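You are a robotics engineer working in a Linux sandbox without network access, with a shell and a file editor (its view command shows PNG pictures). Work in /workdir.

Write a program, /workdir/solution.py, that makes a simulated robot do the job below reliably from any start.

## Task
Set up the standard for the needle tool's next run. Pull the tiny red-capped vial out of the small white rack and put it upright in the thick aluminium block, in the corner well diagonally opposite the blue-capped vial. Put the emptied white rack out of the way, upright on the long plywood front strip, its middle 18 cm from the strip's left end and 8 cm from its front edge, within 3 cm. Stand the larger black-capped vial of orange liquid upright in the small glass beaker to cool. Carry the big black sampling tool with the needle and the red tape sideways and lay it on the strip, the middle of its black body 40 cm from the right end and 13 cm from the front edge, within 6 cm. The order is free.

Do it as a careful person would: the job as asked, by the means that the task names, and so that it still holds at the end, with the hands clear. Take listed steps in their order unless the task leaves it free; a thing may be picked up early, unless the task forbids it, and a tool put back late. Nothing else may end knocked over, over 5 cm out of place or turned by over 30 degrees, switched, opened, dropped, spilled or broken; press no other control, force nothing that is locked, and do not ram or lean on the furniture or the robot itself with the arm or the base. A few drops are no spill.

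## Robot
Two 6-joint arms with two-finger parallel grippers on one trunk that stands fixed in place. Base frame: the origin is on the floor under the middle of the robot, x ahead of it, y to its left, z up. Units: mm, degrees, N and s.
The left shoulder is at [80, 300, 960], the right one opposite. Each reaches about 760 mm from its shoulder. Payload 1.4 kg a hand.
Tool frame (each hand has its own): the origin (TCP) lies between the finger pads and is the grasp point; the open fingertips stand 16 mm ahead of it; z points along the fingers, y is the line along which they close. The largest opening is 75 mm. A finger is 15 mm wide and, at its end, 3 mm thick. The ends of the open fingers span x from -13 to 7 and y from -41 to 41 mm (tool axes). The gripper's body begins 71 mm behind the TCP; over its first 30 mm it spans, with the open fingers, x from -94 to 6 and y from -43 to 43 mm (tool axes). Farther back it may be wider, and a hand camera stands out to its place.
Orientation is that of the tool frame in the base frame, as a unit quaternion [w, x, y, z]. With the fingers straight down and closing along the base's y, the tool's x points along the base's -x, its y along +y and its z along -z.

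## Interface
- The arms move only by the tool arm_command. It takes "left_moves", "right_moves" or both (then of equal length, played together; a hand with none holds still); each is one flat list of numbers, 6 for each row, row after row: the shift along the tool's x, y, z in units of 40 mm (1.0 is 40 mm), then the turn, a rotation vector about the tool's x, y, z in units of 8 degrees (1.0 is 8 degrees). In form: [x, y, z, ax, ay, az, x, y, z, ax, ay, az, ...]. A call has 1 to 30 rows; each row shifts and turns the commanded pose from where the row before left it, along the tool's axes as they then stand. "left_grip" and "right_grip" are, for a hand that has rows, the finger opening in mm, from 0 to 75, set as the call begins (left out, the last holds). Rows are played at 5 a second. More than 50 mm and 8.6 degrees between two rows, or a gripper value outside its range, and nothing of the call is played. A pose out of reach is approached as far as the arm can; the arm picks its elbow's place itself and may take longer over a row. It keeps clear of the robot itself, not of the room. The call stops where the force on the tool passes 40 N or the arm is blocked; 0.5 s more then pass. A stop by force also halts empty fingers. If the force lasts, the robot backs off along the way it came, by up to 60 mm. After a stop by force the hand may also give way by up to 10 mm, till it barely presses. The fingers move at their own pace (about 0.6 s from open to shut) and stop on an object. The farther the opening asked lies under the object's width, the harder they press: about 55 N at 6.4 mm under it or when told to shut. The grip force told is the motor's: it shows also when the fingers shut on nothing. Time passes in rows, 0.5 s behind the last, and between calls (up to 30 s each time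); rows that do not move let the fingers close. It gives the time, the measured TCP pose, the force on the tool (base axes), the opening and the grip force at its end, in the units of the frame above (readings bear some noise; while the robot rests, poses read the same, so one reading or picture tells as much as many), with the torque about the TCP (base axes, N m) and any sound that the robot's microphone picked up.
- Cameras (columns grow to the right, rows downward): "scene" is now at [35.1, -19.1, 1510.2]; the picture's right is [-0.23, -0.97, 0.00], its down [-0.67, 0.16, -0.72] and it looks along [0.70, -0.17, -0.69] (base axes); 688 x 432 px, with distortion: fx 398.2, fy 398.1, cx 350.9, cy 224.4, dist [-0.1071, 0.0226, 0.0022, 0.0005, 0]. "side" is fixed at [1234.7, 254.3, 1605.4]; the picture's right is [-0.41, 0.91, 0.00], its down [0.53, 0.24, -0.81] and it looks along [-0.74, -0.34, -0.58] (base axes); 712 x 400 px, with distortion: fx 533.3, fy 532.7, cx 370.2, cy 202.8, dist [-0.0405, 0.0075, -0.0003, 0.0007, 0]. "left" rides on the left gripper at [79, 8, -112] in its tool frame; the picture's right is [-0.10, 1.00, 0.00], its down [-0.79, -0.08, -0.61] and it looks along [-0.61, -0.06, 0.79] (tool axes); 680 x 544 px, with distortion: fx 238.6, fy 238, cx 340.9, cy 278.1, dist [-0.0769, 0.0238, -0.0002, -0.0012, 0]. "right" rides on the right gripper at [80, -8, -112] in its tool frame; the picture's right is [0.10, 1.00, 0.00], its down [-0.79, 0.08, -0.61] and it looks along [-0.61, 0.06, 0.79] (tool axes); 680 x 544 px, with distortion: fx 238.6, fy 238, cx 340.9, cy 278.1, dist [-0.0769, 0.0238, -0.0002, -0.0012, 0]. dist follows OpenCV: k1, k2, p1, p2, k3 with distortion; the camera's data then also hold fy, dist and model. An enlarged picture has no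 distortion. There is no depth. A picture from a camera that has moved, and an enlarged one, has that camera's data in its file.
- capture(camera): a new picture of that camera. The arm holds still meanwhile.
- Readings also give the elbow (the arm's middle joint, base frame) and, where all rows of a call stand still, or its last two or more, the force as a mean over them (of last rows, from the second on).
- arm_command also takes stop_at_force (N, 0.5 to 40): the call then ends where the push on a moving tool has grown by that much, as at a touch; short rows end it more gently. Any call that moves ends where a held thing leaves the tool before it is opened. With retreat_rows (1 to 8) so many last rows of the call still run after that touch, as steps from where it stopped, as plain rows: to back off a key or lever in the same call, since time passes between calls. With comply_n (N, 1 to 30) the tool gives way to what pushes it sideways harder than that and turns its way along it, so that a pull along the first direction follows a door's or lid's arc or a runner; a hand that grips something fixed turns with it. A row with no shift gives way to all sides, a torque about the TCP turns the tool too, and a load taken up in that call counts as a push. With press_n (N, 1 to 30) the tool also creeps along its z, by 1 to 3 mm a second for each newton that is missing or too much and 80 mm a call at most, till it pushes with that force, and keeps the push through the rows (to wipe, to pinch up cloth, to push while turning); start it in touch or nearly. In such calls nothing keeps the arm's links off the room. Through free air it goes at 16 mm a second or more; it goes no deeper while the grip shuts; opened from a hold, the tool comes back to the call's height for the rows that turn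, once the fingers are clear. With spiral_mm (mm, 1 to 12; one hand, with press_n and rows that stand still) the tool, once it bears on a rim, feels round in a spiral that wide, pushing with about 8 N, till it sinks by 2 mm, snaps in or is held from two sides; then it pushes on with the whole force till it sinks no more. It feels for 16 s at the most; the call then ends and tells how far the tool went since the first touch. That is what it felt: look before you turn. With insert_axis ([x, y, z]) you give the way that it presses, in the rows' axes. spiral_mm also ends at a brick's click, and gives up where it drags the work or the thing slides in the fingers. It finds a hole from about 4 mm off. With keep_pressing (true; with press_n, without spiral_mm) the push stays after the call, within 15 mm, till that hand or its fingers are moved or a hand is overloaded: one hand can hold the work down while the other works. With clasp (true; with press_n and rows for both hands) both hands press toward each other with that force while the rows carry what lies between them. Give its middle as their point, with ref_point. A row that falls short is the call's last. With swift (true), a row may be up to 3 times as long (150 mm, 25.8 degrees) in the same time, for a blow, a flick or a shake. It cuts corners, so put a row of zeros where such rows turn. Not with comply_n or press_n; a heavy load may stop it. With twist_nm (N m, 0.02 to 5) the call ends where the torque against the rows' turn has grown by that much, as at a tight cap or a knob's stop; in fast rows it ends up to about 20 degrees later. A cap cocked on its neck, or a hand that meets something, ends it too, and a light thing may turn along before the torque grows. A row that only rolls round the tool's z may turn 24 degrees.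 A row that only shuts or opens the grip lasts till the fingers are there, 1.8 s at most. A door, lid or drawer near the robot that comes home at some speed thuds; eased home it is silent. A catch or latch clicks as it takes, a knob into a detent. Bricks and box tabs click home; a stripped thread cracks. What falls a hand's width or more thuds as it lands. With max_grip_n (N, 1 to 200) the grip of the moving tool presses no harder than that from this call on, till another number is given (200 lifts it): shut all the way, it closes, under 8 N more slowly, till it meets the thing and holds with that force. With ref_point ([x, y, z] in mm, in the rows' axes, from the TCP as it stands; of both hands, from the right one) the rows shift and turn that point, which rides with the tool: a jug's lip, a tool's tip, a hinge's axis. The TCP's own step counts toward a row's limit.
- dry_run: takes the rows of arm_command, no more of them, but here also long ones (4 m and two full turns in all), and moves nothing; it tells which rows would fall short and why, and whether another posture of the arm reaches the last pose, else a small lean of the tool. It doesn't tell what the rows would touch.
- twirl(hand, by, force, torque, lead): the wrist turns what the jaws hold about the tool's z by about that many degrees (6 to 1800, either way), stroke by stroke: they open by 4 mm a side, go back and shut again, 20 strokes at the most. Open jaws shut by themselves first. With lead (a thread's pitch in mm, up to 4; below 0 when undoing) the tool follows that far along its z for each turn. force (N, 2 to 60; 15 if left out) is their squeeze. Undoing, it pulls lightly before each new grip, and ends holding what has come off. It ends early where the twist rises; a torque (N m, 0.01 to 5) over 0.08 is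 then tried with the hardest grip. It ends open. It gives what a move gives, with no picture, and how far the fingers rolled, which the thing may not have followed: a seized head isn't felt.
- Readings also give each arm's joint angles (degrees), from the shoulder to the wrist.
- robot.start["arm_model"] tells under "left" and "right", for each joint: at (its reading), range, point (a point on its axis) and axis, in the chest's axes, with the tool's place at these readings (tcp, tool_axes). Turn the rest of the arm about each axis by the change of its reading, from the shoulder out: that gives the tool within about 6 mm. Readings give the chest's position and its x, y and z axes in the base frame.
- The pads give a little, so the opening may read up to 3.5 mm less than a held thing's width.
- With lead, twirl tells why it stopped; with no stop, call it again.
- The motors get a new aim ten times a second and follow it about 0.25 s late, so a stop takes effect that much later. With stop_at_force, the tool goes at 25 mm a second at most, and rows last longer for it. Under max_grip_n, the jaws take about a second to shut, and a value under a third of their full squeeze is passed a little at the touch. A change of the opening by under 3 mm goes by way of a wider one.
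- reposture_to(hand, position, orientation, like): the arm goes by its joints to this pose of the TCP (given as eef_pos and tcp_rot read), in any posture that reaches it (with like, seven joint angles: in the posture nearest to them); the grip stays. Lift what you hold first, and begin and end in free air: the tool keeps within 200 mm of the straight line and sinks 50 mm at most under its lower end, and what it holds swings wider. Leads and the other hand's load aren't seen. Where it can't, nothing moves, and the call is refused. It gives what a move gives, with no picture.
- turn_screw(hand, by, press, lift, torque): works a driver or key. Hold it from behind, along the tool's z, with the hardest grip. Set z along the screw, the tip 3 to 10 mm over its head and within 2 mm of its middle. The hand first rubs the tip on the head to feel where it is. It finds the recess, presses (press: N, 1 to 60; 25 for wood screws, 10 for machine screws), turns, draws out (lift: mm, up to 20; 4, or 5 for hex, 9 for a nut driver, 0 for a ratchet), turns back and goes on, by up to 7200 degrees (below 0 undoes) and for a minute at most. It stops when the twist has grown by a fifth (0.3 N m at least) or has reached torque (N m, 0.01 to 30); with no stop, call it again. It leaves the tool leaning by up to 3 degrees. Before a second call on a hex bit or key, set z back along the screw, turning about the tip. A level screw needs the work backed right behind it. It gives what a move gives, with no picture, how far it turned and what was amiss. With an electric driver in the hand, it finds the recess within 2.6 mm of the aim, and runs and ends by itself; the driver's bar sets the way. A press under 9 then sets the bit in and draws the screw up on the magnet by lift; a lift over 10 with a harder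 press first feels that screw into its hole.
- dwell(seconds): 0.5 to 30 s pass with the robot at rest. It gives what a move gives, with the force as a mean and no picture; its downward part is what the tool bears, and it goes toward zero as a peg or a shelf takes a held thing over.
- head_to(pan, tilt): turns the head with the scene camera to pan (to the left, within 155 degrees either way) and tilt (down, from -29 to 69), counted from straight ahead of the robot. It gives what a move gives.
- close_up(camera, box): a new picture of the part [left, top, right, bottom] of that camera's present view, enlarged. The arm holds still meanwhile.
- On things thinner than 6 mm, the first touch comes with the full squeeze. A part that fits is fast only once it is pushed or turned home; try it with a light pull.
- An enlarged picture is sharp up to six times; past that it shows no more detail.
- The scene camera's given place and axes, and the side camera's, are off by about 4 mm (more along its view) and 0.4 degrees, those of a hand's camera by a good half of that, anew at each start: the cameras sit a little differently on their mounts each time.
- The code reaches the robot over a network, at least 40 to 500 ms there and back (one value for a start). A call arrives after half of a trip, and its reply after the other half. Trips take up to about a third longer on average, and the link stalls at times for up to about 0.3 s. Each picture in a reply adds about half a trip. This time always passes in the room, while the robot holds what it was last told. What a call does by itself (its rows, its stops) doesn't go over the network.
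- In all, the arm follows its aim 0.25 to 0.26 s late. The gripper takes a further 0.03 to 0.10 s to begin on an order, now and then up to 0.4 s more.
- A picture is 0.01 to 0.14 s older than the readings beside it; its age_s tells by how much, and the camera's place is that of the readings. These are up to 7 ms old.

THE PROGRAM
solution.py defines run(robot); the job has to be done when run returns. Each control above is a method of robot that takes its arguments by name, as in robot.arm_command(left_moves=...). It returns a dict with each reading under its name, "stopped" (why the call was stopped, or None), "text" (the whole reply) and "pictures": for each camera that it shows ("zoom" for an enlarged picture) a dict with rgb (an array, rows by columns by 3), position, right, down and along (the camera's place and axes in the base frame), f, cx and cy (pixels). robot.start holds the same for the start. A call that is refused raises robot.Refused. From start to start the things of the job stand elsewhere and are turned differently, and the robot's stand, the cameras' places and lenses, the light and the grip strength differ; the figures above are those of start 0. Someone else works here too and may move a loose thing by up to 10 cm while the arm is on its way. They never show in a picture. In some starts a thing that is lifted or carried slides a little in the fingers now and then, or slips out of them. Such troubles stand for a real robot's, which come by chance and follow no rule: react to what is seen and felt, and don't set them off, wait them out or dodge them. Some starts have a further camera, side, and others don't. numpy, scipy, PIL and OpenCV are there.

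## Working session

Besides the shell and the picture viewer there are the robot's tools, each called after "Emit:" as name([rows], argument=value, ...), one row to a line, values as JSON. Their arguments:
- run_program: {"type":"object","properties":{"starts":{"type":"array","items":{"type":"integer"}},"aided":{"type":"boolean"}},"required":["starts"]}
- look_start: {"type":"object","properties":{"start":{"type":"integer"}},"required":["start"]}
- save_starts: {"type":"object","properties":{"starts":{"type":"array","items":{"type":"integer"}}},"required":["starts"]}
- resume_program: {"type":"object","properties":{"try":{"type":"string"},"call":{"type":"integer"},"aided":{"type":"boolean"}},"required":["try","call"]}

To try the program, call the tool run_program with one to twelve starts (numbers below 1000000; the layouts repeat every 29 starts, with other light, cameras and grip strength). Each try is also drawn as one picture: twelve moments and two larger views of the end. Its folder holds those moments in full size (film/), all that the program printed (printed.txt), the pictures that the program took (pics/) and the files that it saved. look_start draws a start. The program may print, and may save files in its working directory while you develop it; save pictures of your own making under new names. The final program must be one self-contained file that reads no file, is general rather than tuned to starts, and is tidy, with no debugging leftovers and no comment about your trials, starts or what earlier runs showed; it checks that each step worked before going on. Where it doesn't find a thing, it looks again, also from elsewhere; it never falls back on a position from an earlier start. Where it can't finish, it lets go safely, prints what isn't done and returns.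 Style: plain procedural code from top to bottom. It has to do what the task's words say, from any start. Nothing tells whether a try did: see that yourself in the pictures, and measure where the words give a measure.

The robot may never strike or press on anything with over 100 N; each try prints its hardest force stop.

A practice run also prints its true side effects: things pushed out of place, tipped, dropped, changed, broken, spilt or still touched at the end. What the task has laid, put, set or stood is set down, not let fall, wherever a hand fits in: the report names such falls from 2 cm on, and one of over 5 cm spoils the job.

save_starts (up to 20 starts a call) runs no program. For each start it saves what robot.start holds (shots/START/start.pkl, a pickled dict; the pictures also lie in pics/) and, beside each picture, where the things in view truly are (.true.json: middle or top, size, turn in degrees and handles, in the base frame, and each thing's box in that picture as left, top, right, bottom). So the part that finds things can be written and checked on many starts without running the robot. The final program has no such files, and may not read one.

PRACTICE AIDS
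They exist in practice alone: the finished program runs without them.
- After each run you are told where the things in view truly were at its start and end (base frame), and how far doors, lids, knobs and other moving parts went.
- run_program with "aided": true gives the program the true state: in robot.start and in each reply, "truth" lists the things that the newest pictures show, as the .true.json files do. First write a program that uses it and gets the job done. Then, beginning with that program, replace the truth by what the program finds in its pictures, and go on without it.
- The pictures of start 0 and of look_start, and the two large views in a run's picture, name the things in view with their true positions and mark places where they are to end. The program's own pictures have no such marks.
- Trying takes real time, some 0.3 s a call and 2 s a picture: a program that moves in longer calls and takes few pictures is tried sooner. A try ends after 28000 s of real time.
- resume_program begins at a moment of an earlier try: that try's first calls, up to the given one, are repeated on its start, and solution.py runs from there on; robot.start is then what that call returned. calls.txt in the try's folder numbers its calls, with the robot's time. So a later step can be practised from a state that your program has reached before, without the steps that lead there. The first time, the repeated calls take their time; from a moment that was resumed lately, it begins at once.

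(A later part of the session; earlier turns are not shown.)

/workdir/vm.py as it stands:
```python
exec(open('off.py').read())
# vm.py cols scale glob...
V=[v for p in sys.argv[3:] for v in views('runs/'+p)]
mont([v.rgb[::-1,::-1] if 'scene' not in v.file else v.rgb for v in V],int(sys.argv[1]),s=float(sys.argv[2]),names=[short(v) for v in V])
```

Emit:
run_program(starts=[1,2,3,4,6,7,8,9], aided=true)

```text
start 1: the program ran to its end; ended at 387 s after 204 calls; force stops 0; side effects: none; picture: runs/026_start1/film.png
truly, at the start (base frame, mm): red-capped standard vial middle [686.0, 388.0, 926.0], turned -90.0 degrees; front right well of the vial block top [623.0, 145.0, 926.0], turned -90.0 degrees; reaction vial middle [530.0, 270.0, 942.0], turned -90.0 degrees; small beaker middle [524.0, 196.0, 944.0], turned 74.0 degrees; white vial rack middle [722.0, 370.0, 915.0], turned -90.0 degrees; plywood front strip top [621.0, -35.0, 907.0], turned -90.0 degrees; needle sampling tool middle [608.0, -132.0, 948.0], turned -13.0 degrees; syringe plunger middle [568.0, -70.0, 931.0], slid to 0.0 (shut 0.0, open 30.0); solvent vial middle [604.0, -73.0, 961.0], turned -13.0 degrees; solvent vial middle [656.0, -85.0, 961.0], turned -13.0 degrees; solvent vial cap middle [606.0, -67.0, 961.0], turned -13.0 degrees; solvent vial cap middle [658.0, -78.0, 961.0], turned -13.0 degrees; reaction vial cap middle [530.0, 270.0, 975.0], turned -90.0 degrees; lab wipe cloth middle [653.0, 798.0, 872.0]
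truly, at the end (base frame, mm): red-capped standard vial middle [624.0, 145.0, 942.0], turned -96.0 degrees; front right well of the vial block top [623.0, 145.0, 926.0], turned -90.0 degrees; reaction vial middle [528.0, 197.0, 946.0], turned -91.0 degrees; small beaker middle [524.0, 196.0, 944.0], turned 74.0 degrees; white vial rack middle [571.0, 422.0, 915.0], turned -90.0 degrees; plywood front strip top [621.0, -35.0, 907.0], turned -90.0 degrees; needle sampling tool middle [588.0, -301.0, 948.0], turned -1.0 degrees
truly, parts that move: syringe plunger slides from 0 (shut) to 30 (open) mm: 0 at the start, 0 to 0 on the way, 0 at the end; heat knob turns from 0 (shut) to 270 (open) degrees: 0 at the start, 0 to 0 on the way, 0 at the end; hotplate power switch turns from -12 (shut) to 12 (open) degrees: 12 at the start, 12 to 12 on the way, 12 at the end; stir knob turns from 0 (shut) to 270 (open) degrees: 0 at the start, 0 to 0 on the way, 0 at the end; chromatograph power switch turns from -12 (shut) to 12 (open) degrees: 12 at the start, 12 to 12 on the way, 12 at the end

start 2: the program ran to its end; ended at 391 s after 215 calls; force stops 0; side effects: none; picture: runs/026_start2/film.png
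truly, at the start (base frame, mm): red-capped standard vial middle [676.0, 306.0, 926.0], turned -90.0 degrees; front right well of the vial block top [623.0, 95.0, 926.0], turned -90.0 degrees; reaction vial middle [530.0, 220.0, 942.0], turned -90.0 degrees; small beaker middle [529.0, 138.0, 944.0], turned 87.0 degrees; white vial rack middle [712.0, 288.0, 915.0], turned -90.0 degrees; plywood front strip top [621.0, -85.0, 907.0], turned -90.0 degrees; needle sampling tool middle [622.0, -224.0, 948.0], turned -170.0 degrees; reaction vial cap middle [530.0, 220.0, 975.0], turned -90.0 degrees; solvent vial middle [596.0, -286.0, 961.0], turned -170.0 degrees; solvent vial cap middle [597.0, -293.0, 961.0], turned -170.0 degrees; solvent vial middle [648.0, -277.0, 961.0], turned -170.0 degrees; solvent vial cap middle [649.0, -283.0, 961.0], turned -170.0 degrees; vial cap middle [676.0, 306.0, 942.0], turned -90.0 degrees; aluminum vial block middle [650.0, 140.0, 927.0], turned -90.0 degrees; sample vial middle [677.0, 185.0, 942.0], turned -90.0 degrees; vial cap middle [677.0, 185.0, 958.0], turned -90.0 degrees
truly, at the end (base frame, mm): red-capped standard vial middle [624.0, 95.0, 942.0], turned -83.0 degrees; front right well of the vial block top [623.0, 95.0, 926.0], turned -90.0 degrees; reaction vial middle [533.0, 136.0, 946.0], turned -100.0 degrees; small beaker middle [529.0, 138.0, 944.0], turned 86.0 degrees; white vial rack middle [572.0, 369.0, 915.0], turned -89.0 degrees; plywood front strip top [621.0, -85.0, 907.0], turned -90.0 degrees; needle sampling tool middle [638.0, -289.0, 948.0], turned -180.0 degrees; solvent vial cap middle [601.0, -352.0, 961.0], turned 180.0 degrees; solvent vial middle [601.0, -346.0, 961.0], turned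 180.0 degrees
truly, parts that move: hotplate power switch turns from -12 (shut) to 12 (open) degrees: 12 at the start, 12 to 12 on the way, 12 at the end; heat knob turns from 0 (shut) to 270 (open) degrees: 0 at the start, 0 to 0 on the way, 0 at the end; stir knob turns from 0 (shut) to 270 (open) degrees: 0 at the start, 0 to 0 on the way, 0 at the end; syringe plunger slides from 0 (shut) to 30 (open) mm: 0 at the start, 0 to 0 on the way, 0 at the end
carry tool: the right arm was stopped.

start 3: the program ran to its end; ended at 461 s after 221 calls; force stops 0; side effects: none; picture: runs/026_start3/film.png
truly, at the start (base frame, mm): red-capped standard vial middle [682.0, 322.0, 926.0], turned -90.0 degrees; front right well of the vial block top [623.0, 95.0, 926.0], turned -90.0 degrees; reaction vial middle [530.0, 220.0, 942.0], turned -90.0 degrees; small beaker middle [521.0, 93.0, 944.0], turned -159.0 degrees; white vial rack middle [718.0, 304.0, 915.0], turned -90.0 degrees; plywood front strip top [621.0, -85.0, 907.0], turned -90.0 degrees; needle sampling tool middle [640.0, -211.0, 948.0], turned -2.0 degrees; reaction vial cap middle [530.0, 220.0, 975.0], turned -90.0 degrees; syringe plunger middle [589.0, -158.0, 931.0], slid to 0.0 (shut 0.0, open 30.0); solvent vial middle [626.0, -154.0, 961.0], turned -2.0 degrees; vial cap middle [682.0, 322.0, 942.0], turned -90.0 degrees; aluminum vial block middle [650.0, 140.0, 927.0], turned -90.0 degrees; sample vial middle [677.0, 185.0, 942.0], turned -90.0 degrees; solvent vial cap middle [626.0, -148.0, 961.0], turned -2.0 degrees; vial cap middle [677.0, 185.0, 958.0], turned -90.0 degrees; solvent vial middle [679.0, -156.0, 961.0], turned -2.0 degrees
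truly, at the end (base frame, mm): red-capped standard vial middle [623.0, 95.0, 942.0], turned -114.0 degrees; front right well of the vial block top [623.0, 95.0, 926.0], turned -90.0 degrees; reaction vial middle [525.0, 89.0, 946.0], turned -105.0 degrees; small beaker middle [521.0, 93.0, 944.0], turned -159.0 degrees; white vial rack middle [564.0, 371.0, 915.0], turned -90.0 degrees; plywood front strip top [621.0, -85.0, 907.0], turned -90.0 degrees; needle sampling tool middle [597.0, -355.0, 948.0], turned -2.0 degrees
truly, parts that move: syringe plunger slides from 0 (shut) to 30 (open) mm: 0 at the start, 0 to 0 on the way, 0 at the end; heat knob turns from 0 (shut) to 270 (open) degrees: 0 at the start, 0 to 0 on the way, 0 at the end; hotplate power switch turns from -12 (shut) to 12 (open) degrees: 12 at the start, 12 to 12 on the way, 12 at the end; stir knob turns from 0 (shut) to 270 (open) degrees: 0 at the start, 0 to 0 on the way, 0 at the end

start 4: the program ran to its end; ended at 487 s after 284 calls; force stops 0; side effects: none; picture: runs/026_start4/film.png
truly, at the start (base frame, mm): red-capped standard vial middle [578.0, 422.0, 926.0], turned -90.0 degrees; front right well of the vial block top [623.0, 95.0, 926.0], turned -90.0 degrees; reaction vial middle [530.0, 220.0, 942.0], turned -90.0 degrees; small beaker middle [520.0, 111.0, 944.0], turned 126.0 degrees; white vial rack middle [614.0, 404.0, 915.0], turned -90.0 degrees; plywood front strip top [621.0, -85.0, 907.0], turned -90.0 degrees; needle sampling tool middle [674.0, -169.0, 948.0], turned -11.0 degrees; syringe plunger middle [632.0, -109.0, 931.0], slid to 0.0 (shut 0.0, open 30.0); solvent vial middle [668.0, -110.0, 961.0], turned -11.0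 degrees; vial cap middle [578.0, 422.0, 942.0], turned -90.0 degrees; solvent vial cap middle [670.0, -104.0, 961.0], turned -11.0 degrees; solvent vial middle [721.0, -120.0, 961.0], turned -11.0 degrees; solvent vial cap middle [722.0, -114.0, 961.0], turned -11.0 degrees; lab wipe cloth middle [653.0, 748.0, 872.0]
truly, at the end (base frame, mm): red-capped standard vial middle [624.0, 95.0, 942.0], turned -136.0 degrees; front right well of the vial block top [623.0, 95.0, 926.0], turned -90.0 degrees; reaction vial middle [524.0, 108.0, 946.0], turned -103.0 degrees; small beaker middle [520.0, 111.0, 944.0], turned 126.0 degrees; white vial rack middle [568.0, 367.0, 915.0], turned -90.0 degrees; plywood front strip top [621.0, -85.0, 907.0], turned -90.0 degrees; needle sampling tool middle [603.0, -339.0, 948.0], turned 0.0 degrees; syringe plunger middle [551.0, -287.0, 931.0], slid to 0.0 (shut 0.0, open 30.0)
truly, parts that move: syringe plunger slides from 0 (shut) to 30 (open) mm: 0 at the start, 0 to 0 on the way, 0 at the end; chromatograph power switch turns from -12 (shut) to 12 (open) degrees: 12 at the start, 12 to 12 on the way, 12 at the end; heat knob turns from 0 (shut) to 270 (open) degrees: 0 at the start, 0 to 0 on the way, 0 at the end; hotplate power switch turns from -12 (shut) to 12 (open) degrees: 12 at the start, 12 to 12 on the way, 12 at the end
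cool orange vial: the orange vial is not to be seen.
cool orange vial: the orange vial is not to be seen.
cool orange vial: the orange vial is not to be seen.
cool orange vial: the orange vial is not to be seen.
Not done: cool orange vial.

start 6: the program ran to its end; ended at 308 s after 188 calls; force stops 0; side effects: none; picture: runs/026_start6/film.png
truly, at the start (base frame, mm): red-capped standard vial middle [618.0, 234.0, 926.0], turned -90.0 degrees; front right well of the vial block top [623.0, 45.0, 926.0], turned -90.0 degrees; reaction vial middle [530.0, 170.0, 942.0], turned -90.0 degrees; small beaker middle [551.0, 86.0, 944.0], turned 86.0 degrees; white vial rack middle [654.0, 216.0, 915.0], turned -90.0 degrees; plywood front strip top [621.0, -135.0, 907.0], turned -90.0 degrees; needle sampling tool middle [585.0, -252.0, 948.0], turned 3.0 degrees; syringe plunger middle [530.0, -203.0, 931.0], slid to 0.0 (shut 0.0, open 30.0); reaction vial cap middle [530.0, 170.0, 975.0], turned -90.0 degrees; solvent vial middle [566.0, -196.0, 961.0], turned 3.0 degrees; solvent vial cap middle [565.0, -190.0, 961.0], turned 3.0 degrees; vial cap middle [618.0, 234.0, 942.0], turned -90.0 degrees; solvent vial middle [619.0, -193.0, 961.0], turned 3.0 degrees; solvent vial cap middle [618.0, -187.0, 961.0], turned 3.0 degrees; sample vial middle [677.0, 135.0, 942.0], turned -90.0 degrees; aluminum vial block middle [650.0, 90.0, 927.0], turned -90.0 degrees
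truly, at the end (base frame, mm): red-capped standard vial middle [623.0, 45.0, 942.0], turned -115.0 degrees; front right well of the vial block top [623.0, 45.0, 926.0], turned -90.0 degrees; reaction vial middle [555.0, 80.0, 946.0], turned -99.0 degrees; small beaker middle [551.0, 86.0, 944.0], turned 86.0 degrees; white vial rack middle [569.0, 319.0, 915.0], turned -90.0 degrees; plywood front strip top [621.0, -135.0, 907.0], turned -90.0 degrees; needle sampling tool middle [594.0, -402.0, 948.0], turned 0.0 degrees; syringe plunger middle [542.0, -350.0, 931.0], slid to 0.0 (shut 0.0, open 30.0); solvent vial middle [580.0, -345.0, 961.0], turned 0.0 degrees; solvent vial cap middle [580.0, -339.0, 961.0], turned 0.0 degrees
truly, parts that move: syringe plunger slides from 0 (shut) to 30 (open) mm: 0 at the start, 0 to 0 on the way, 0 at the end; hotplate power switch turns from -12 (shut) to 12 (open) degrees: 12 at the start, 12 to 12 on the way, 12 at the end; heat knob turns from 0 (shut) to 270 (open) degrees: 0 at the start, 0 to 0 on the way, 0 at the end
clear rack away: the rack is not where it was.

start 7: the program crashed; ended at 232 s after 112 calls; force stops 0; side effects: standard vial/cap is still touched; picture: runs/026_start7/film.png
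truly, at the start (base frame, mm): red-capped standard vial middle [566.0, 361.0, 926.0], turned -90.0 degrees; front right well of the vial block top [623.0, 45.0, 926.0], turned -90.0 degrees; reaction vial middle [530.0, 170.0, 942.0], turned -90.0 degrees; small beaker middle [534.0, 104.0, 944.0], turned 108.0 degrees; white vial rack middle [602.0, 343.0, 915.0], turned -90.0 degrees; plywood front strip top [621.0, -135.0, 907.0], turned -90.0 degrees; needle sampling tool middle [679.0, -214.0, 948.0], turned -172.0 degrees; solvent vial middle [651.0, -275.0, 961.0], turned -172.0 degrees; solvent vial cap middle [652.0, -282.0, 961.0], turned -172.0 degrees; solvent vial middle [703.0, -268.0, 961.0], turned -172.0 degrees; solvent vial cap middle [704.0, -274.0, 961.0], turned -172.0 degrees; syringe plunger middle [738.0, -258.0, 931.0], slid to 0.0 (shut 0.0, open 30.0); vial cap middle [566.0, 361.0, 942.0], turned -90.0 degrees; lab wipe cloth middle [653.0, 698.0, 872.0]
truly, at the end (base frame, mm): red-capped standard vial middle [630.0, 47.0, 994.0], turned -104.0 degrees; front right well of the vial block top [623.0, 45.0, 926.0], turned -90.0 degrees; reaction vial middle [538.0, 104.0, 946.0], turned -49.0 degrees; small beaker middle [534.0, 104.0, 944.0], turned 108.0 degrees; white vial rack middle [601.0, 343.0, 915.0], turned -90.0 degrees; plywood front strip top [621.0, -135.0, 907.0], turned -90.0 degrees; needle sampling tool middle [679.0, -214.0, 948.0], turned -172.0 degrees; vial cap middle [628.0, 47.0, 1009.0], turned -104.0 degrees; aluminum vial block middle [650.0, 90.0, 927.0], turned -90.0 degrees; reaction vial cap middle [538.0, 104.0, 979.0], turned -49.0 degrees; vial cap middle [677.0, 135.0, 958.0], turned -90.0 degrees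; sample vial middle [677.0, 135.0, 942.0], turned -90.0 degrees; solvent vial middle [651.0, -275.0, 961.0], turned -172.0 degrees; solvent vial middle [703.0, -268.0, 961.0], turned -172.0 degrees; syringe plunger middle [738.0, -258.0, 931.0], slid to 0.0 (shut 0.0, open 30.0); hotplate power switch middle [946.0, 103.0, 932.0], turned to 12.0 degrees (shut -12.0, open 12.0)
truly, parts that move: syringe plunger slides from 0 (shut) to 30 (open) mm: 0 at the start, 0 to 0 on the way, 0 at the end; hotplate power switch turns from -12 (shut) to 12 (open) degrees: 12 at the start, 12 to 12 on the way, 12 at the end
move red vial: a pose is out of reach.
Traceback (most recent call last):
  File "solution.py", line 1300, in run
    if not see_to(arm, step, is_done):
           ~~~~~~^^^^^^^^^^^^^^^^^^^^
  File "solution.py", line 1275, in see_to
    step(arm)
    ~~~~^^^^^
  File "solution.py", line 1012, in move_red_vial
    go(arm, place(cap_in_well, state.things['block']) - axes @ held_at + 29 * UP, axes, pace=6, tolerance=1.5)
    ~~^^^^^^^^^^^^^^^^^^^^^^^^^^^^^^^^^^^^^^^^^^^^^^^^^^^^^^^^^^^^^^^^^^^^^^^^^^^^^^^^^^^^^^^^^^^^^^^^^^^^^^^^
  File "solution.py", line 215, in go
    move(arm, tcp, axes, pace, grip)
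    ~~~~^^^^^^^^^^^^^^^^^^^^^^^^^^^^
  File "solution.py", line 184, in move
    waypoints = np.array(line(arm, true_pose(arm), (tcp, axes)))
                         ~~~~^^^^^^^^^^^^^^^^^^^^^^^^^^^^^^^^^^
  File "solution.py", line 178, in line
    joints_for(arm, q, b)
    ~~~~~~~~~~^^^^^^^^^^^
  File "solution.py", line 121, in joints_for
    raise Trouble('a pose is out of reach')
<run_path>.Trouble: a pose is out of reach

start 8: the program ran to its end; ended at 480 s after 264 calls; force stops 0; side effects: none; picture: runs/026_start8/film.png
truly, at the start (base frame, mm): red-capped standard vial middle [625.0, 399.0, 926.0], turned -90.0 degrees; front right well of the vial block top [573.0, 95.0, 926.0], turned -90.0 degrees; reaction vial middle [480.0, 220.0, 942.0], turned -90.0 degrees; small beaker middle [480.0, 74.0, 944.0], turned -3.0 degrees; white vial rack middle [661.0, 381.0, 915.0], turned -90.0 degrees; plywood front strip top [571.0, -85.0, 907.0], turned -90.0 degrees; needle sampling tool middle [574.0, -260.0, 948.0], turned -13.0 degrees; reaction vial cap middle [480.0, 220.0, 975.0], turned -90.0 degrees; syringe plunger middle [535.0, -198.0, 931.0], slid to 0.0 (shut 0.0, open 30.0); solvent vial middle [571.0, -201.0, 961.0], turned -13.0 degrees; solvent vial cap middle [572.0, -195.0, 961.0], turned -13.0 degrees; solvent vial middle [623.0, -213.0, 961.0], turned -13.0 degrees; aluminum vial block middle [600.0, 140.0, 927.0], turned -90.0 degrees; vial cap middle [625.0, 399.0, 942.0], turned -90.0 degrees; sample vial middle [627.0, 185.0, 942.0], turned -90.0 degrees; vial cap middle [627.0, 185.0, 958.0], turned -90.0 degrees
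truly, at the end (base frame, mm): red-capped standard vial middle [574.0, 95.0, 942.0], turned -116.0 degrees; front right well of the vial block top [573.0, 95.0, 926.0], turned -90.0 degrees; reaction vial middle [484.0, 72.0, 946.0], turned -108.0 degrees; small beaker middle [480.0, 74.0, 944.0], turned -3.0 degrees; white vial rack middle [520.0, 370.0, 915.0], turned -89.0 degrees; plywood front strip top [571.0, -85.0, 907.0], turned -90.0 degrees; needle sampling tool middle [545.0, -356.0, 948.0], turned 0.0 degrees; syringe plunger middle [492.0, -304.0, 931.0], slid to 0.0 (shut 0.0, open 30.0); solvent vial middle [528.0, -299.0, 961.0], turned 0.0 degrees
truly, parts that move: syringe plunger slides from 0 (shut) to 30 (open) mm: 0 at the start, 0 to 0 on the way, 0 at the end; hotplate power switch turns from -12 (shut) to 12 (open) degrees: 12 at the start, 12 to 12 on the way, 12 at the end; heat knob turns from 0 (shut) to 270 (open) degrees: 0 at the start, 0 to 0 on the way, 0 at the end; chromatograph power switch turns from -12 (shut) to 12 (open) degrees: 12 at the start, 12 to 12 on the way, 12 at the end; purge key slides from 0 (shut) to 2 (open) mm: -0 at the start, -0 to -0 on the way, -0 at the end; stir knob turns from 0 (shut) to 270 (open) degrees: 0 at the start, 0 to 0 on the way, 0 at the end
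cool orange vial: the orange vial or the beaker is out of reach.
cool orange vial: the orange vial is not to be seen.
cool orange vial: the orange vial or the beaker is out of reach.
Not done: cool orange vial.
move red vial: the rack is not where it was.

start 9: the program ran to its end; ended at 445 s after 206 calls; force stops 0; side effects: none; picture: runs/026_start9/film.png
truly, at the start (base frame, mm): red-capped standard vial middle [569.0, 438.0, 926.0], turned -90.0 degrees; front right well of the vial block top [573.0, 95.0, 926.0], turned -90.0 degrees; reaction vial middle [480.0, 220.0, 942.0], turned -90.0 degrees; small beaker middle [506.0, 163.0, 944.0], turned -91.0 degrees; white vial rack middle [605.0, 420.0, 915.0], turned -90.0 degrees; plywood front strip top [571.0, -85.0, 907.0], turned -90.0 degrees; needle sampling tool middle [637.0, -151.0, 948.0], turned -4.0 degrees; syringe plunger middle [589.0, -96.0, 931.0], slid to 0.0 (shut 0.0, open 30.0); vial cap middle [569.0, 438.0, 942.0], turned -90.0 degrees; solvent vial middle [625.0, -93.0, 961.0], turned -4.0 degrees; lab wipe cloth middle [603.0, 748.0, 872.0]; solvent vial cap middle [626.0, -87.0, 961.0], turned -4.0 degrees; solvent vial middle [678.0, -97.0, 961.0], turned -4.0 degrees; reaction vial cap middle [480.0, 220.0, 975.0], turned -90.0 degrees
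truly, at the end (base frame, mm): red-capped standard vial middle [574.0, 96.0, 942.0], turned -81.0 degrees; front right well of the vial block top [573.0, 95.0, 926.0], turned -90.0 degrees; reaction vial middle [514.0, 163.0, 946.0], turned -54.0 degrees; small beaker middle [506.0, 163.0, 944.0], turned -91.0 degrees; white vial rack middle [521.0, 372.0, 915.0], turned -90.0 degrees; plywood front strip top [571.0, -85.0, 907.0], turned -90.0 degrees; needle sampling tool middle [544.0, -345.0, 948.0], turned -1.0 degrees; syringe plunger middle [493.0, -293.0, 931.0], slid to 0.0 (shut 0.0, open 30.0); solvent vial middle [530.0, -288.0, 961.0], turned -1.0 degrees
truly, parts that move: syringe plunger slides from 0 (shut) to 30 (open) mm: 0 at the start, 0 to 0 on the way, 0 at the end; chromatograph power switch turns from -12 (shut) to 12 (open) degrees: 12 at the start, 12 to 12 on the way, 12 at the end; heat knob turns from 0 (shut) to 270 (open) degrees: 0 at the start, 0 to 0 on the way, 0 at the end; hotplate power switch turns from -12 (shut) to 12 (open) degrees: 12 at the start, 12 to 12 on the way, 12 at the end; purge key slides from 0 (shut) to 2 (open) mm: -0 at the start, -0 to -0 on the way, -0 at the end
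```

```bash
cd /workdir; for k in 1 2 3 4 6 7 8 9; do echo "== $k"; grep -E "TROUBLE|STOP|grasp|enter|carried|lowered|drawn|wall |mount " runs/026_start$k/log.txt | grep -v " view " | cut -c1-130 | tr '\n' ';'; echo; done; grep -h -E "thud|click|crack" runs/026*/moves.txt | cut -c1-220 | head
```

```text
== 1
30 mount left [-0.11 -0.14 -0.8 ] 0.64;45 mount right [-0.3   0.11 -2.01] 0.64;81 grasp 20.00 30.20;174 grasp 11.50 30.80;207 enter 0 0 [ 4.7 -1.4 18.6];216 enter 2.20 0 [ 5.  -1.7 18.5];227 enter -2.20 0 [ 1.   1.  11.7];281 grasp 61.50 30.60;348 grasp 25.90 52.00;365 carried [-5.6  0.6 14.9] 24mm 5.1deg 25.90;368 lowered 0 [-3.6  0.8 10.4] 10mm 0.6deg 25.90;370 lowered -3 [-2.6 -0.7 -0.4] 24mm 3.9deg 25.80;
== 2
30 mount left [-2.67  0.49  1.97] 0.64;44 mount right [-2.03  0.12  2.34] 0.64;76 grasp 20.60 26.70;157 grasp 11.60 27.10;204 enter 0 0 [-2.2  0.6  3.9];253 grasp 61.60 27.10;309 grasp 25.60 55.00;312 STOP right stopped in row 9 (right hand): the arm was blocked; the commanded pose is now the measured one;312 TROUBLE the right arm was stopped;353 grasp 25.80 55.00;368 carried [11.8  1.  35.9] 9mm 2.0deg 25.60;370 lowered 0 [10.1  1.  29.9] 32mm 5.6deg 25.70;372 lowered -3 [-1.2  1.   4.1] 39mm 6.9deg 25.90;374 lowered -6 [-4.6  1.  -1.8] 66mm 12.0deg 25.80;
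== 3
34 mount left [-0.6  -0.84  0.22] 0.64;50 mount right [-6.31  0.23  5.42] 0.64;83 grasp 20.00 26.80;205 grasp 11.50 23.50;232 enter 0 0 [-0.1  0.8  7.9];305 grasp 61.50 26.10;379 wall 25 [1.4 0.4 0.1];383 grasp 5.60 54.10;390 drawn [-22.8  -4.9  -0.3] 5.60;419 grasp 25.80 53.70;436 carried [-5.4  1.4 22.7] 17mm 4.2deg 25.90;439 lowered 0 [-0.9  1.2 14.9] 12mm 1.0deg 25.90;442 lowered -3 [-1.3  0.  -0.7] 21mm 3.2deg 25.90;
== 4
27 mount left [-2.9  -2.49  1.02] 0.63;41 mount right [-0.12 -0.84 -1.05] 0.64;75 grasp 20.20 26.90;113 TROUBLE the orange vial is not to be seen;129 TROUBLE the orange vial is not to be seen;146 TROUBLE the orange vial is not to be seen;163 TROUBLE the orange vial is not to be seen;230 grasp 11.80 24.30;280 enter 0 0 [ 3.4 -1.6 20.3];295 enter 2.20 0 [ 4.7 -2.5 20.7];309 enter -2.20 0 [ 0.2  0.7 11.7];357 grasp 61.50 26.50;409 wall 35 [ 0.4 -0.3  2.3];411 grasp 5.50 55.10;422 drawn [-32.   -9.3   0.6] 5.50;449 grasp 26.00 55.20;467 carried [ 4.2  3.6 33.9] 8mm 1.8deg 26.00;469 lowered 0 [ 6.1  3.1 29.6] 29mm 4.1deg 26.00;471 lowered -3 [-2.4  2.1  2.1] 28mm 4.1deg 25.90;
== 6
29 mount left [-1.11 -2.97  4.04] 0.64;43 mount right [-2.73  2.17  1.24] 0.64;79 grasp 19.90 27.70;140 grasp 11.50 25.50;165 enter 0 0 [ 0.6  1.  10.5];202 TROUBLE the rack is not where it was;232 grasp 61.20 28.20;274 grasp 25.60 58.60;291 carried [-0.2 -0.8  3.5] 30mm 5.2deg 25.60;293 lowered 0 [ 0.6 -1.3  0.7] 2mm 0.4deg 25.70;
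== 7
32 mount left [-1.28  1.39  1.41] 0.64;48 mount right [ 0.32 -0.51 -0.57] 0.64;87 grasp 20.10 27.90;213 grasp 11.30 25.90;226 TROUBLE a pose is out of reach;
== 8
31 mount left [-0.94  0.35  0.06] 0.64;45 mount right [ 1.69  0.05 -0.99] 0.64;76 grasp 20.00 27.30;112 TROUBLE the orange vial or the beaker is out of reach;132 TROUBLE the orange vial is not to be seen;151 TROUBLE the orange vial or the beaker is out of reach;229 TROUBLE the rack is not where it was;285 grasp 11.50 24.40;334 enter 0 0 [-1.3 -0.2  6.3];386 grasp 61.70 28.40;447 grasp 25.70 56.10;461 carried [-2.6 -0.5  1.2] 28mm 4.9deg 25.60;464 lowered 0 [-2.9 -0.5  0.1] 3mm 0.4deg 25.60;
== 9
31 mount left [ 1.68  0.06 -2.26] 0.63;46 mount right [ 1.4  -0.8  -1.29] 0.64;87 grasp 20.10 25.90;212 grasp 11.60 24.20;275 enter 0 0 [-1.2 -0.1  7.9];329 grasp 61.40 27.70;403 grasp 25.90 55.70;424 carried [-3.7  1.5  1.7] 38mm 6.5deg 25.90;427 lowered 0 [-4.4 -1.3 -0.1] 6mm 1.2deg 25.90;
```

```bash
cd /workdir; for k in 1 2 3 4 6 7 8 9; do echo "== $k"; grep -E "MOVED" runs/026_start$k/log.txt | sed -e 's/MOVED //; s/\.0//g; s/red-capped standard vial/red/; s/reaction vial/org/; s/white vial //; s/needle sampling //; s/\[[^]]*\] -> //' | tr '\n' ';'; echo; done
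```

```text
== 1
84 org [529, 270, 961] -900 1;88 org [481, 207, 1028] -910 1;92 org [525, 197, 1030] -910 1;96 org [525, 197, 958] -910 1;99 org [527, 197, 946] -910 1;180 red [686, 389, 963] -900 3;185 red [623, 146, 991] -950 2;193 red [625, 144, 973] -960 2;207 red [630, 142, 963] -960 3;211 red [626, 143, 972] -960 3;216 red [632, 142, 963] -960 3;220 red [622, 145, 968] -960 2;227 red [623, 146, 956] -960 2;229 red [623, 146, 943] -960 2;284 rack [719, 370, 926] -900 1;290 rack [567, 420, 925] -900 1;301 rack [569, 422, 916] -900 1;365 tool [589, -300, 953] 00 9;
== 2
78 org [528, 221, 959] -900 1;82 org [486, 156, 1026] -990 1;86 org [530, 139, 1030] -1000 0;90 org [530, 139, 956] -1000 0;95 org [532, 137, 946] -1000 0;162 red [676, 306, 958] -900 1;167 red [627, 99, 998] -830 4;173 red [623, 96, 974] -830 1;179 red [621, 94, 967] -830 1;182 red [623, 94, 974] -830 1;185 red [622, 94, 965] -830 1;191 red [623, 94, 975] -830 1;194 red [624, 94, 963] -830 0;204 red [624, 96, 946] -830 1;255 rack [708, 288, 927] -900 1;261 rack [566, 366, 921] -890 1;368 tool [643, -289, 959] -1800 21;372 tool [639, -289, 950] -1800 3;
== 3
86 org [529, 221, 958] -900 1;91 org [480, 108, 1028] -1050 1;96 org [521, 89, 1029] -1050 1;101 org [519, 90, 952] -1050 1;110 org [524, 90, 946] -1050 1;210 red [684, 321, 958] -900 2;215 red [626, 96, 998] -1140 2;222 red [624, 95, 970] -1140 1;232 red [623, 96, 950] -1140 1;235 red [624, 95, 942] -1140 1;308 rack [716, 305, 928] -900 1;314 rack [561, 368, 927] -900 1;316 rack [559, 368, 921] -900 0;325 rack [563, 371, 916] -900 1;387 tool [622, -213, 948] -20 0;436 tool [598, -355, 955] -20 12;442 tool [597, -355, 948] -20 0;
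== 4
77 org [529, 220, 959] -900 1;82 org [477, 129, 1026] -1020 1;85 org [520, 110, 1031] -1030 1;89 org [521, 109, 958] -1030 1;92 org [521, 110, 952] -1030 1;98 org [523, 109, 946] -1030 1;234 red [577, 422, 955] -900 2;241 red [625, 104, 996] -1350 1;248 red [624, 96, 968] -1360 2;254 red [624, 93, 971] -1360 2;284 red [628, 94, 972] -1360 1;295 red [633, 92, 963] -1360 2;299 red [623, 95, 966] -1360 1;305 red [623, 95, 970] -1360 1;309 red [623, 96, 953] -1360 1;311 red [624, 95, 942] -1360 1;359 rack [611, 402, 927] -890 1;362 rack [562, 369, 924] -900 1;372 rack [567, 367, 916] -900 1;416 tool [650, -175, 948] -110 0;467 tool [620, -338, 958] 00 19;471 tool [605, -339, 949] 00 2;
== 6
81 org [530, 171, 960] -900 2;85 org [507, 104, 1033] -980 2;89 org [553, 83, 1029] -980 2;94 org [550, 84, 949] -980 2;96 org [556, 81, 946] -990 2;144 red [620, 233, 954] -900 0;149 red [625, 45, 996] -1150 3;156 red [624, 44, 970] -1160 0;165 red [624, 44, 953] -1160 0;168 red [624, 44, 943] -1160 0;202 rack [615, 289, 915] -910 0;234 rack [613, 289, 925] -910 1;236 rack [569, 319, 927] -900 2;240 rack [569, 319, 915] -900 0;291 tool [594, -402, 949] 00 2;
== 7
90 org [529, 169, 960] -900 2;98 org [510, 144, 1031] -680 2;101 org [493, 125, 1025] -500 3;106 org [534, 104, 1029] -490 2;111 org [531, 106, 952] -490 2;120 org [535, 104, 946] -490 2;217 red [567, 361, 954] -900 0;226 red [630, 47, 994] -1040 6;
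== 8
79 org [479, 219, 961] -900 2;84 org [436, 97, 1029] -1070 2;88 org [482, 72, 1031] -1080 2;92 org [482, 72, 956] -1080 1;94 org [483, 71, 946] -1080 2;290 red [626, 400, 961] -900 1;296 red [574, 97, 999] -1150 1;303 red [574, 94, 976] -1160 1;334 red [573, 95, 948] -1160 1;336 red [574, 95, 942] -1160 1;388 rack [658, 378, 925] -890 1;394 rack [514, 366, 927] -890 1;395 rack [512, 367, 919] -890 1;402 rack [517, 370, 925] -890 0;404 rack [518, 370, 916] -890 1;461 tool [545, -356, 948] 00 0;
== 9
91 org [476, 220, 959] -900 1;98 org [459, 182, 1034] -550 2;104 org [507, 162, 1031] -540 1;109 org [506, 163, 957] -540 1;114 org [511, 163, 946] -540 1;217 red [568, 438, 957] -900 1;225 red [571, 114, 996] -820 1;227 red [572, 99, 997] -820 1;234 red [575, 94, 965] -810 0;255 red [574, 95, 961] -810 0;262 red [575, 96, 972] -810 1;265 red [574, 96, 959] -810 1;269 red [574, 95, 968] -810 1;275 red [573, 96, 949] -810 0;278 red [574, 95, 942] -810 0;332 rack [602, 419, 926] -900 1;336 rack [516, 372, 927] -900 1;338 rack [514, 371, 921] -900 0;344 rack [520, 372, 916] -900 1;424 tool [544, -345, 948] -10 0;
```

```bash
cd /workdir; L(){ awk -v a=$2 -v b=$3 '$1>=a && $1<=b' runs/026_start$1/log.txt | grep -v -E " view | look | travel |MOVED" | sed "s/'//g; s/\.0,/,/g" | cut -c1-140; echo; }; L 1 150 232; L 4 230 312; L 7 175 230; L 8 190 290
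```

```text
163 settle 4 [-0.2  0.2 -1. ] [ 0.  -0.1  0.  -0.1 -0.1 -0. ]
163 sight rack [ 0.8 -1.5 -1.4] yaw 0.2 0.87 shift [ 0.8  6.5 -3.4]
170 settle 2 [0.4 0.1 0.1] [-0.  -0.  -0.4  0.1  0.  -0.1]
174 grasp 11.50 30.80
174 held_at [ 1.2 -0.1  9.1]
180 TRUTH rack {centre: [721, 370, 915.0], yaw: -90, tilt: 0}
185 sight block [-1.  -1.6  1. ] yaw 0.4 0.62 shift [-0.2  4.9 -2.4]
193 settle 0 [-0.9  0.1 -0.8] [-0.  -0.  -0.4  0.1  0.  -0.1]
193 sight block [-0.3 -0.2  0.2] yaw -0.1 0.54 shift [-0.5  4.7 -2.2]
202 settle 2 [0.1 0.1 0.3] [-0.  -0.  -0.7  0.5 -0.1  0. ]
202 TRUTH red {centre: [624, 144, 971.0], yaw: -96, tilt: 2}
202 over [-0.1 -0.1 26.7]
207 enter 0 0 [ 4.7 -1.4 18.6]
211 settle 0 [-0.1  0.3 -0.9] [-0.  -0.  -0.7  0.5 -0.1  0. ]
211 TRUTH red {centre: [627, 143, 973.0], yaw: -96, tilt: 3}
211 over [ 0.1 -0.3 27.9]
216 enter 2.20 0 [ 5.  -1.7 18.5]
223 settle 1 [-0.3 -0.6 -0.4] [-0.1  0.1 -0.9  0.7 -0.1 -0. ]
223 TRUTH red {centre: [623, 146, 971.0], yaw: -95, tilt: 2}
223 over [ 0.3  0.6 27.4]
227 enter -2.20 0 [ 1.   1.  11.7]
232 down 3 -1.83 [ 1.  -0.5 -2. ]
232 TRUTH red {centre: [624, 145, 942.0], yaw: -96, tilt: 2}

230 grasp 11.80 24.30
230 held_at [1.3 0.6 8.9]
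234 TRUTH rack {centre: [613, 404, 915.0], yaw: -90, tilt: 0}
241 sight block [-2.2  2.2 -0.4] yaw -0.3 0.68 shift [-8.4  8.3  4.6]
254 settle 2 [ 0.1 -1.1 -0.6] [-0.1 -0.9  0.7 -0.3 -0.6  0.1]
254 sight block [ 1.4 -0.7  2.5] yaw 0.0 0.68 shift [-7.   7.6  7.1]
275 settle 5 [-0.  -0.1  1.8] [-0.2 -0.2 -0.2  0.3 -0.4  0.1]
275 TRUTH red {centre: [625, 95, 967.0], yaw: -136, tilt: 1}
275 over [ 0.   0.1 25.2]
280 enter 0 0 [ 3.4 -1.6 20.3]
291 settle 2 [ 0.1 -0.4 -1. ] [-0.3 -0.8  1.  -0.6 -0.1 -0.2]
291 TRUTH red {centre: [627, 94, 970.0], yaw: -136, tilt: 1}
291 over [-0.1  0.4 28. ]
295 enter 2.20 0 [ 4.7 -2.5 20.7]
305 settle 2 [-0.2 -0.1 -1.1] [-0.4 -0.6  0.1  0.   0.  -0.4]
305 TRUTH red {centre: [623, 95, 970.0], yaw: -136, tilt: 1}
305 over [ 0.2  0.1 28.1]
309 enter -2.20 0 [ 0.2  0.7 11.7]

179 settle 1 [-1.3 -1.8 -0.9] [-0.  -0.1 -0.1  0.1  0.  -0.1]
179 sight rack [-0.5  0.3 -0.2] yaw -0.0 0.87 shift [-20.2   0.4  -8.8]
187 settle 1 [0.4 0.5 0.4] [-0.  -0.1 -0.   0.   0.1 -0.2]
187 sight rack [-0.9  0.1  1.5] yaw 0.1 0.92 shift [-21.1   0.4  -7.4]
208 settle 5 [-1.4 -0.4 -1.8] [-0.2 -0.1  0.   0.1  0.1 -0.1]
213 grasp 11.30 25.90
213 held_at [ 3.9 -0.3  9.1]
217 TRUTH rack {centre: [601, 343, 915.0], yaw: -90, tilt: 0}
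226 sight block [ 3.6 -0.3 -4.3] yaw -0.4 0.64 shift [-17.5   0.1 -11.7]
226 TROUBLE a pose is out of reach
226 TRUTH red {centre: [630, 47, 994.0], yaw: -104, tilt: 6}
226 TRUTH orange vial {centre: [538, 104, 946.0], yaw: -49, tilt: 0}
226 TRUTH beaker {centre: [534, 104, 944.0], yaw: 108, tilt: 0}
226 TRUTH rack {centre: [601, 343, 915.0], yaw: -90, tilt: 0}
226 TRUTH block {top: [623, 45, 926.0], yaw: -90.0}
226 TRUTH tool {centre: [679, -214, 948.0], yaw: -172, tilt: 0}

202 sight rack [0.2 5.5 3.1] yaw 0.5 0.91 shift [ 6.3 10.5  1.3]
206 settle 0 [ 0.8  1.  -0.3] [0. 0. 0. 0. 0. 0.]
206 sight rack [ 0.6  0.4 -0.2] yaw 0.1 0.85 shift [ 6.9 11.   1.1]
229 settle 5 [-0.2  0.1 -0.9] [ 0.  -0.4  0.5 -0.5  0.1 -0.1]
229 sight rack [ 0.8 -1.7 -0.2] yaw 0.1 0.75 shift [7.6 9.2 0.9]
229 TROUBLE the rack is not where it was
229 TRUTH red {centre: [625, 399, 926.0], yaw: -90, tilt: 0}
229 TRUTH orange vial {centre: [484, 72, 946.0], yaw: -108, tilt: 0}
229 TRUTH beaker {centre: [480, 74, 944.0], yaw: -3, tilt: 0}
229 TRUTH rack {centre: [661, 381, 915.0], yaw: -90, tilt: 0}
229 TRUTH block {top: [573, 95, 926.0], yaw: -90.0}
229 TRUTH tool {centre: [574, -260, 948.0], yaw: -13, tilt: 0}
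243 find block [606.1 142.4  -0.2] 0.97 0.72 [-6.1 -2.4]
243 find rack [669.1 384.4  -0.5] 0.84 0.99 [-8.1 -3.4]
243 inspect block [ 0.  -1.9 -0. ] -0.00 0.76
243 blue 3 1.23
243 red in well -0.06
243 inspect block [ 0.  -1.9 -0. ] -0.00 0.75
243 blue 3 1.23
243 inspect rack [4.8 2.2 0.3] 6.00 0.97
243 red 2 0.85
243 hold 42 [ 10.2 -15.3] 27.10
262 sight rack [-0.3 -0.5 -0.8] yaw 0.5 0.91 shift [ 6.6 10.5  0.3]
266 settle 0 [ 0.9  0.8 -0.5] [ 0.  -0.4  0.5 -0.5  0.1 -0.1]
266 sight rack [0.2 0.3 1. ] yaw 0.1 0.85 shift [ 6.8 10.8  1.3]
274 settle 1 [ 0.5  0.5 -0.3] [ 0.  -0.3  0.3 -0.4  0.2 -0. ]
274 sight rack [ 0.9 -1.5 -0.9] yaw 0.0 0.77 shift [7.7 9.3 0.4]
282 settle 2 [ 0.2 -0.2  1.7] [ 0.  -0.2  0.2 -0.1  0.1 -0. ]
285 grasp 11.50 24.40
285 held_at [2.5 0.1 9.3]
290 TRUTH rack {centre: [661, 381, 915.0], yaw: -90, tilt: 0}
```

```bash
cd /workdir; python vm.py 4 0.5 '026_start[1467]/v*rheld*Z*' '026_start[1489]/v*rover*Z*'
```

```text
(no output)
```

View /tmp/m.png

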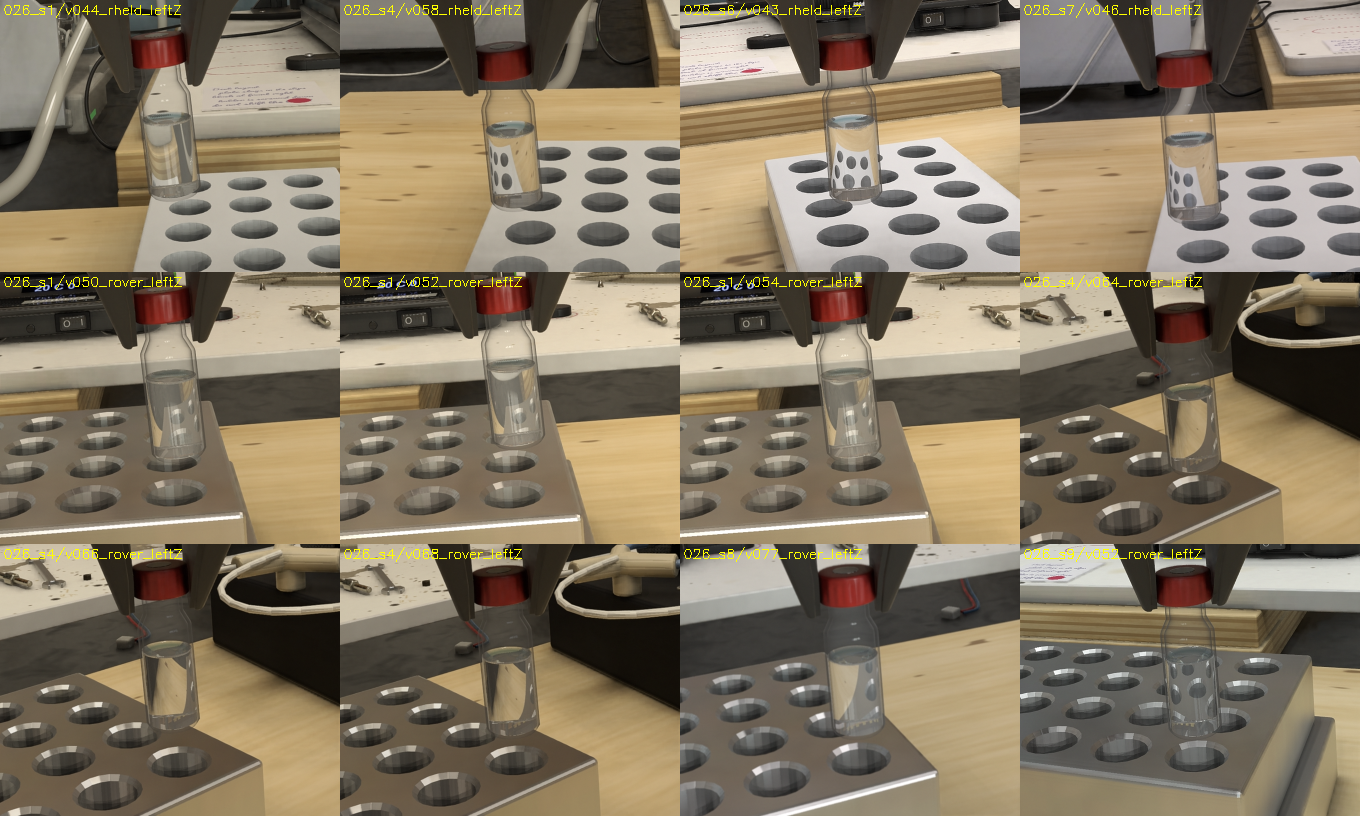

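```bash
cd /workdir; L(){ awk -v a=$2 -v b=$3 '$1>=a && $1<=b' runs/026_start$1/log.txt | grep -v -E " view | look | travel |MOVED" | sed "s/'//g; s/\.0,/,/g" | cut -c1-140; echo; }; L 2 290 353 | grep -v TRUTH; grep -E "^3(0[6-9]|1[0-9]|5[0-9]|6[0-9]|7[0-9])" runs/026_start2/moves.txt | cut -c1-170;  L 6 185 205 | grep -v TRUTH; grep hold runs/026_start7/log.txt; for k in 1 2 3 4 6 7 8 9; do grep "find orange" runs/026_start$k/log.txt | sed -n 3,4p| cut -c1-90; done; for n in "orange vial" beaker rack block tool; do echo $n $(grep -h "sight $n" runs/026*/log.txt | sed 's/.*yaw [^ ]* //; s/ shift.*//' | sort -n | head -8); done
```

```text
295 sight tool [-2.4  9.3  5.3] yaw -0.3 0.81 shift [-2.4  9.3  5.3]
302 settle 0 [-0.1 -0.   0.6] [0. 0. 0. 0. 0. 0.]
302 sight tool [ 1.8  1.3 -1.4] yaw 0.2 0.60 shift [-0.6 10.6  3.9]
305 settle 0 [ 1.  -0.8  2. ] [0. 0. 0. 0. 0. 0.]
307 settle 0 [ 0.2 -0.8  0.9] [0. 0. 0. 0. 0. 0.]
307 tab 60 [-0.2  0.8 -0.9]
309 grasp 25.60 55.00
312 STOP right stopped in row 9 (right hand): the arm was blocked; the commanded pose is now the measured one
312 TROUBLE the right arm was stopped
325 find tool body [ 621.3 -276.  -169.6] 0.78 0.56 [ 0.4 -5.5]
325 find tool [ 616.4 -274.1 -169.8] 0.99 0.74 [ 5.4 -7.4]
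333 sight tool [-2.1 -1.2  1.3] yaw -0.2 0.77 shift [-2.7  9.4  5.2]
340 settle 0 [ 0.4  0.3 -1.8] [0. 0. 0. 0. 0. 0.]
340 sight tool [ 4.2 -1.8 -1.9] yaw 0.5 0.55 shift [1.5 7.7 3.3]
343 settle 0 [0.2 1.  0.5] [0. 0. 0. 0. 0. 0.]
351 settle 2 [0.3 0.4 1. ] [ 0.  -0.1  0.1  0.2  0.4 -0.1]
351 tab 60 [-0.3 -0.4 -1. ]
353 grasp 25.80 55.00

307.0 r off [-0.05  0.52  0.61 -0.65 -0.18 -0.41] q [  7.06   9.81 115.01  -7.01   3.01  -2.51] tcp [547.8, -232.9, 978.6] op 44.9 0 F [-0.2, 0.9, 2.5] 
309.3 r off [-0.08  0.42  0.69 -0.75  0.04 -0.31] q [  7.1    9.91 114.93  -6.91   2.79  -2.62] tcp [548.0, -233.3, 978.1] op 25.6 55 F [-0.8, 0.9, 1.8] 
312.3 r off [-0.18  0.47  0.67 -0.68  0.13 -0.35] q [  7.19   9.85 114.95  -6.98   2.7   -2.57] tcp [548.0, -232.7, 978.6] op 25.6 55 F [0.4, 0.8, -1.0] stopped in row 9 
313.6 r off [ 0.02  0.03 -0.14  0.27 -0.02  0.02] q [  7.18   9.82 115.1   -7.25   2.72  -2.59] tcp [548.1, -232.8, 978.7] op 25.6 55 F [0.9, 0.6, -0.9] 
315.4 r off [-0.01  0.04 -0.12  0.24  0.01  0.  ] q [  7.21   9.82 115.07  -7.23   2.69  -2.57] tcp [548.1, -232.6, 978.8] op 40.9 0 F [1.1, 0.4, -0.2] 
318.6 r off [-0.24 -0.31 -0.85  1.08  0.24 -0.11] q [  7.2    2.13 109.49   5.53   2.69  -2.59] tcp [529.0, -235.1, 1040.6] op 40.9 0 F [-2.9, -1.5, -4.0] 
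350.6 r off [-0.01 -0.12  0.11  0.09  0.47 -0.07] q [  7.55   9.34 115.44  -6.85   2.57  -2.7 ] tcp [545.1, -230.5, 978.7] op 45.1 0 F [-0.7, -0.5, 0.4] 
352.9 r off [-0.03 -0.11  0.04  0.22  0.53  0.08] q [  7.57   9.33 115.5   -6.98   2.51  -2.85] tcp [545.2, -230.6, 978.8] op 25.8 55 F [1.9, 0.7, 1.4] 
355.4 r off [-0.03  0.03  0.16  0.52  0.67  0.32] q [  7.57   9.19 115.39  -7.28   2.37  -3.09] tcp [546.5, -231.0, 981.8] op 25.8 54 F [0.2, -0.4, -5.4] 
367.7 r off [-0.13  2.    0.83  3.88  0.25  1.25] q [  2.12  10.18 111.14 -10.01  -1.53  -1.71] tcp [574.9, -286.9, 1015.6] op 25.6 55 F [-0.6, 1.4, 2.4] 
370.0 r off [-0.11  1.63  0.78  3.16  0.4   0.37] q [  2.1   10.54 111.19  -9.29  -1.68  -0.82] tcp [573.4, -286.9, 1009.4] op 25.7 55 F [-2.1, -0.1, 4.9] 
372.3 r off [-0.06  0.59 -0.05 -0.02  0.29 -0.34] q [  2.04  11.59 112.02  -6.11  -1.57  -0.12] tcp [563.0, -286.9, 983.1] op 25.9 55 F [-4.6, 0.4, 2.9] 
374.4 r off [-0.07  0.39 -0.21 -1.01  0.29 -0.38] q [  2.05  11.78 112.18  -5.13  -1.57  -0.07] tcp [559.8, -286.9, 977.0] op 25.8 55 F [-2.1, 0.3, 5.0] 
377.5 r off [-0.07  0.5  -0.07 -0.68  0.33 -0.2 ] q [  2.05  11.67 112.05  -5.45  -1.62  -0.25] tcp [561.2, -287.1, 980.0] op 25.8 55 F [1.9, -0.2, 3.4] 
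378.7 r off [-0.07  0.03 -0.02  0.16  0.47 -0.09] q [  2.13  11.55 112.12  -5.41  -1.68  -0.21] tcp [560.7, -286.6, 980.3] op 25.8 55 F [3.6, 0.1, 1.2] 
185 find block [653.2  86.4  -0.5] 0.98 0.69 [-3.2  3.6]
185 find rack [657.6 212.3  -0.2] 0.95 1.00 [-3.6  3.7]
185 inspect block [-3.8 -1.4  0.4] -2.00 0.68
185 blue 3 1.26
185 red in well 0.91
185 find rack [657.7 212.3  -0.1] 0.95 1.00 [-3.7  3.7]
185 hold 44 [-0.1  0. ] 14.60
199 sight rack [1.9 2.5 1.9] yaw -0.0 1.00 shift [ -6.5 -12.   -8.4]
202 settle 0 [ 1.1  0.5 -1.2] [-0.2 -0.1 -0.1 -0.   0.1 -0. ]
202 sight rack [ 0.8  5.4 -9.8] yaw 0.1 0.12 shift [ -5.7  -6.6 -18.3]
202 TROUBLE the rack is not where it was

57 hold 46 [-63.8 -22.9] 21.20
139 hold 48 [ 6.8 -6.6] 26.05
115 find orange vial [ 588.1 -211.7    0. ] 0.64 0.34 [-60.1 408.7]
115 find orange vial [533.4 197.1   0. ] 0.65 0.93 [-5.4 -0.1]
110 find orange vial [527.  143.1   0. ] 0.60 0.93 [ 6.  -7.1]
129 find orange vial [ 656.6 -287.     0. ] 0.68 0.34 [-131.6  376. ]
129 find orange vial [ 654.2 -284.2    0. ] 0.63 0.43 [-129.2  373.2]
113 find orange vial [ 654.5 -241.3    0. ] 0.57 0.36 [-130.5  349.3]
113 find orange vial [516.  117.9   0. ] 0.55 0.89 [ 8.  -9.9]
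110 find orange vial [560.2  77.2   0. ] 0.69 0.89 [-5.2  2.8]
139 find orange vial [ 699.7 -145.1    0. ] 0.58 0.25 [-161.7  249.1]
139 find orange vial [ 696.5 -143.9    0. ] 0.55 0.25 [-158.5  247.9]
112 find orange vial [ 565.6 -330.9    0. ] 0.70 0.32 [-81.6 402.9]
112 find orange vial [ 567.8 -332.1    0. ] 0.66 0.39 [-83.8 404.1]
133 find orange vial [ 639.4 -217.5    0. ] 0.66 0.32 [-125.4  380.5]
133 find orange vial [ 643.6 -216.6    0. ] 0.58 0.34 [-129.6  379.6]
orange vial 0.94 0.94 0.95 0.96 0.96 0.96 0.96 0.97
beaker 0.78 0.78 0.84 0.84 0.88 0.91 0.91 1.00
rack 0.12 0.75 0.77 0.77 0.80 0.83 0.84 0.85
block 0.54 0.58 0.59 0.60 0.61 0.61 0.62 0.62
tool 0.51 0.51 0.55 0.60 0.63 0.64 0.65 0.65
```

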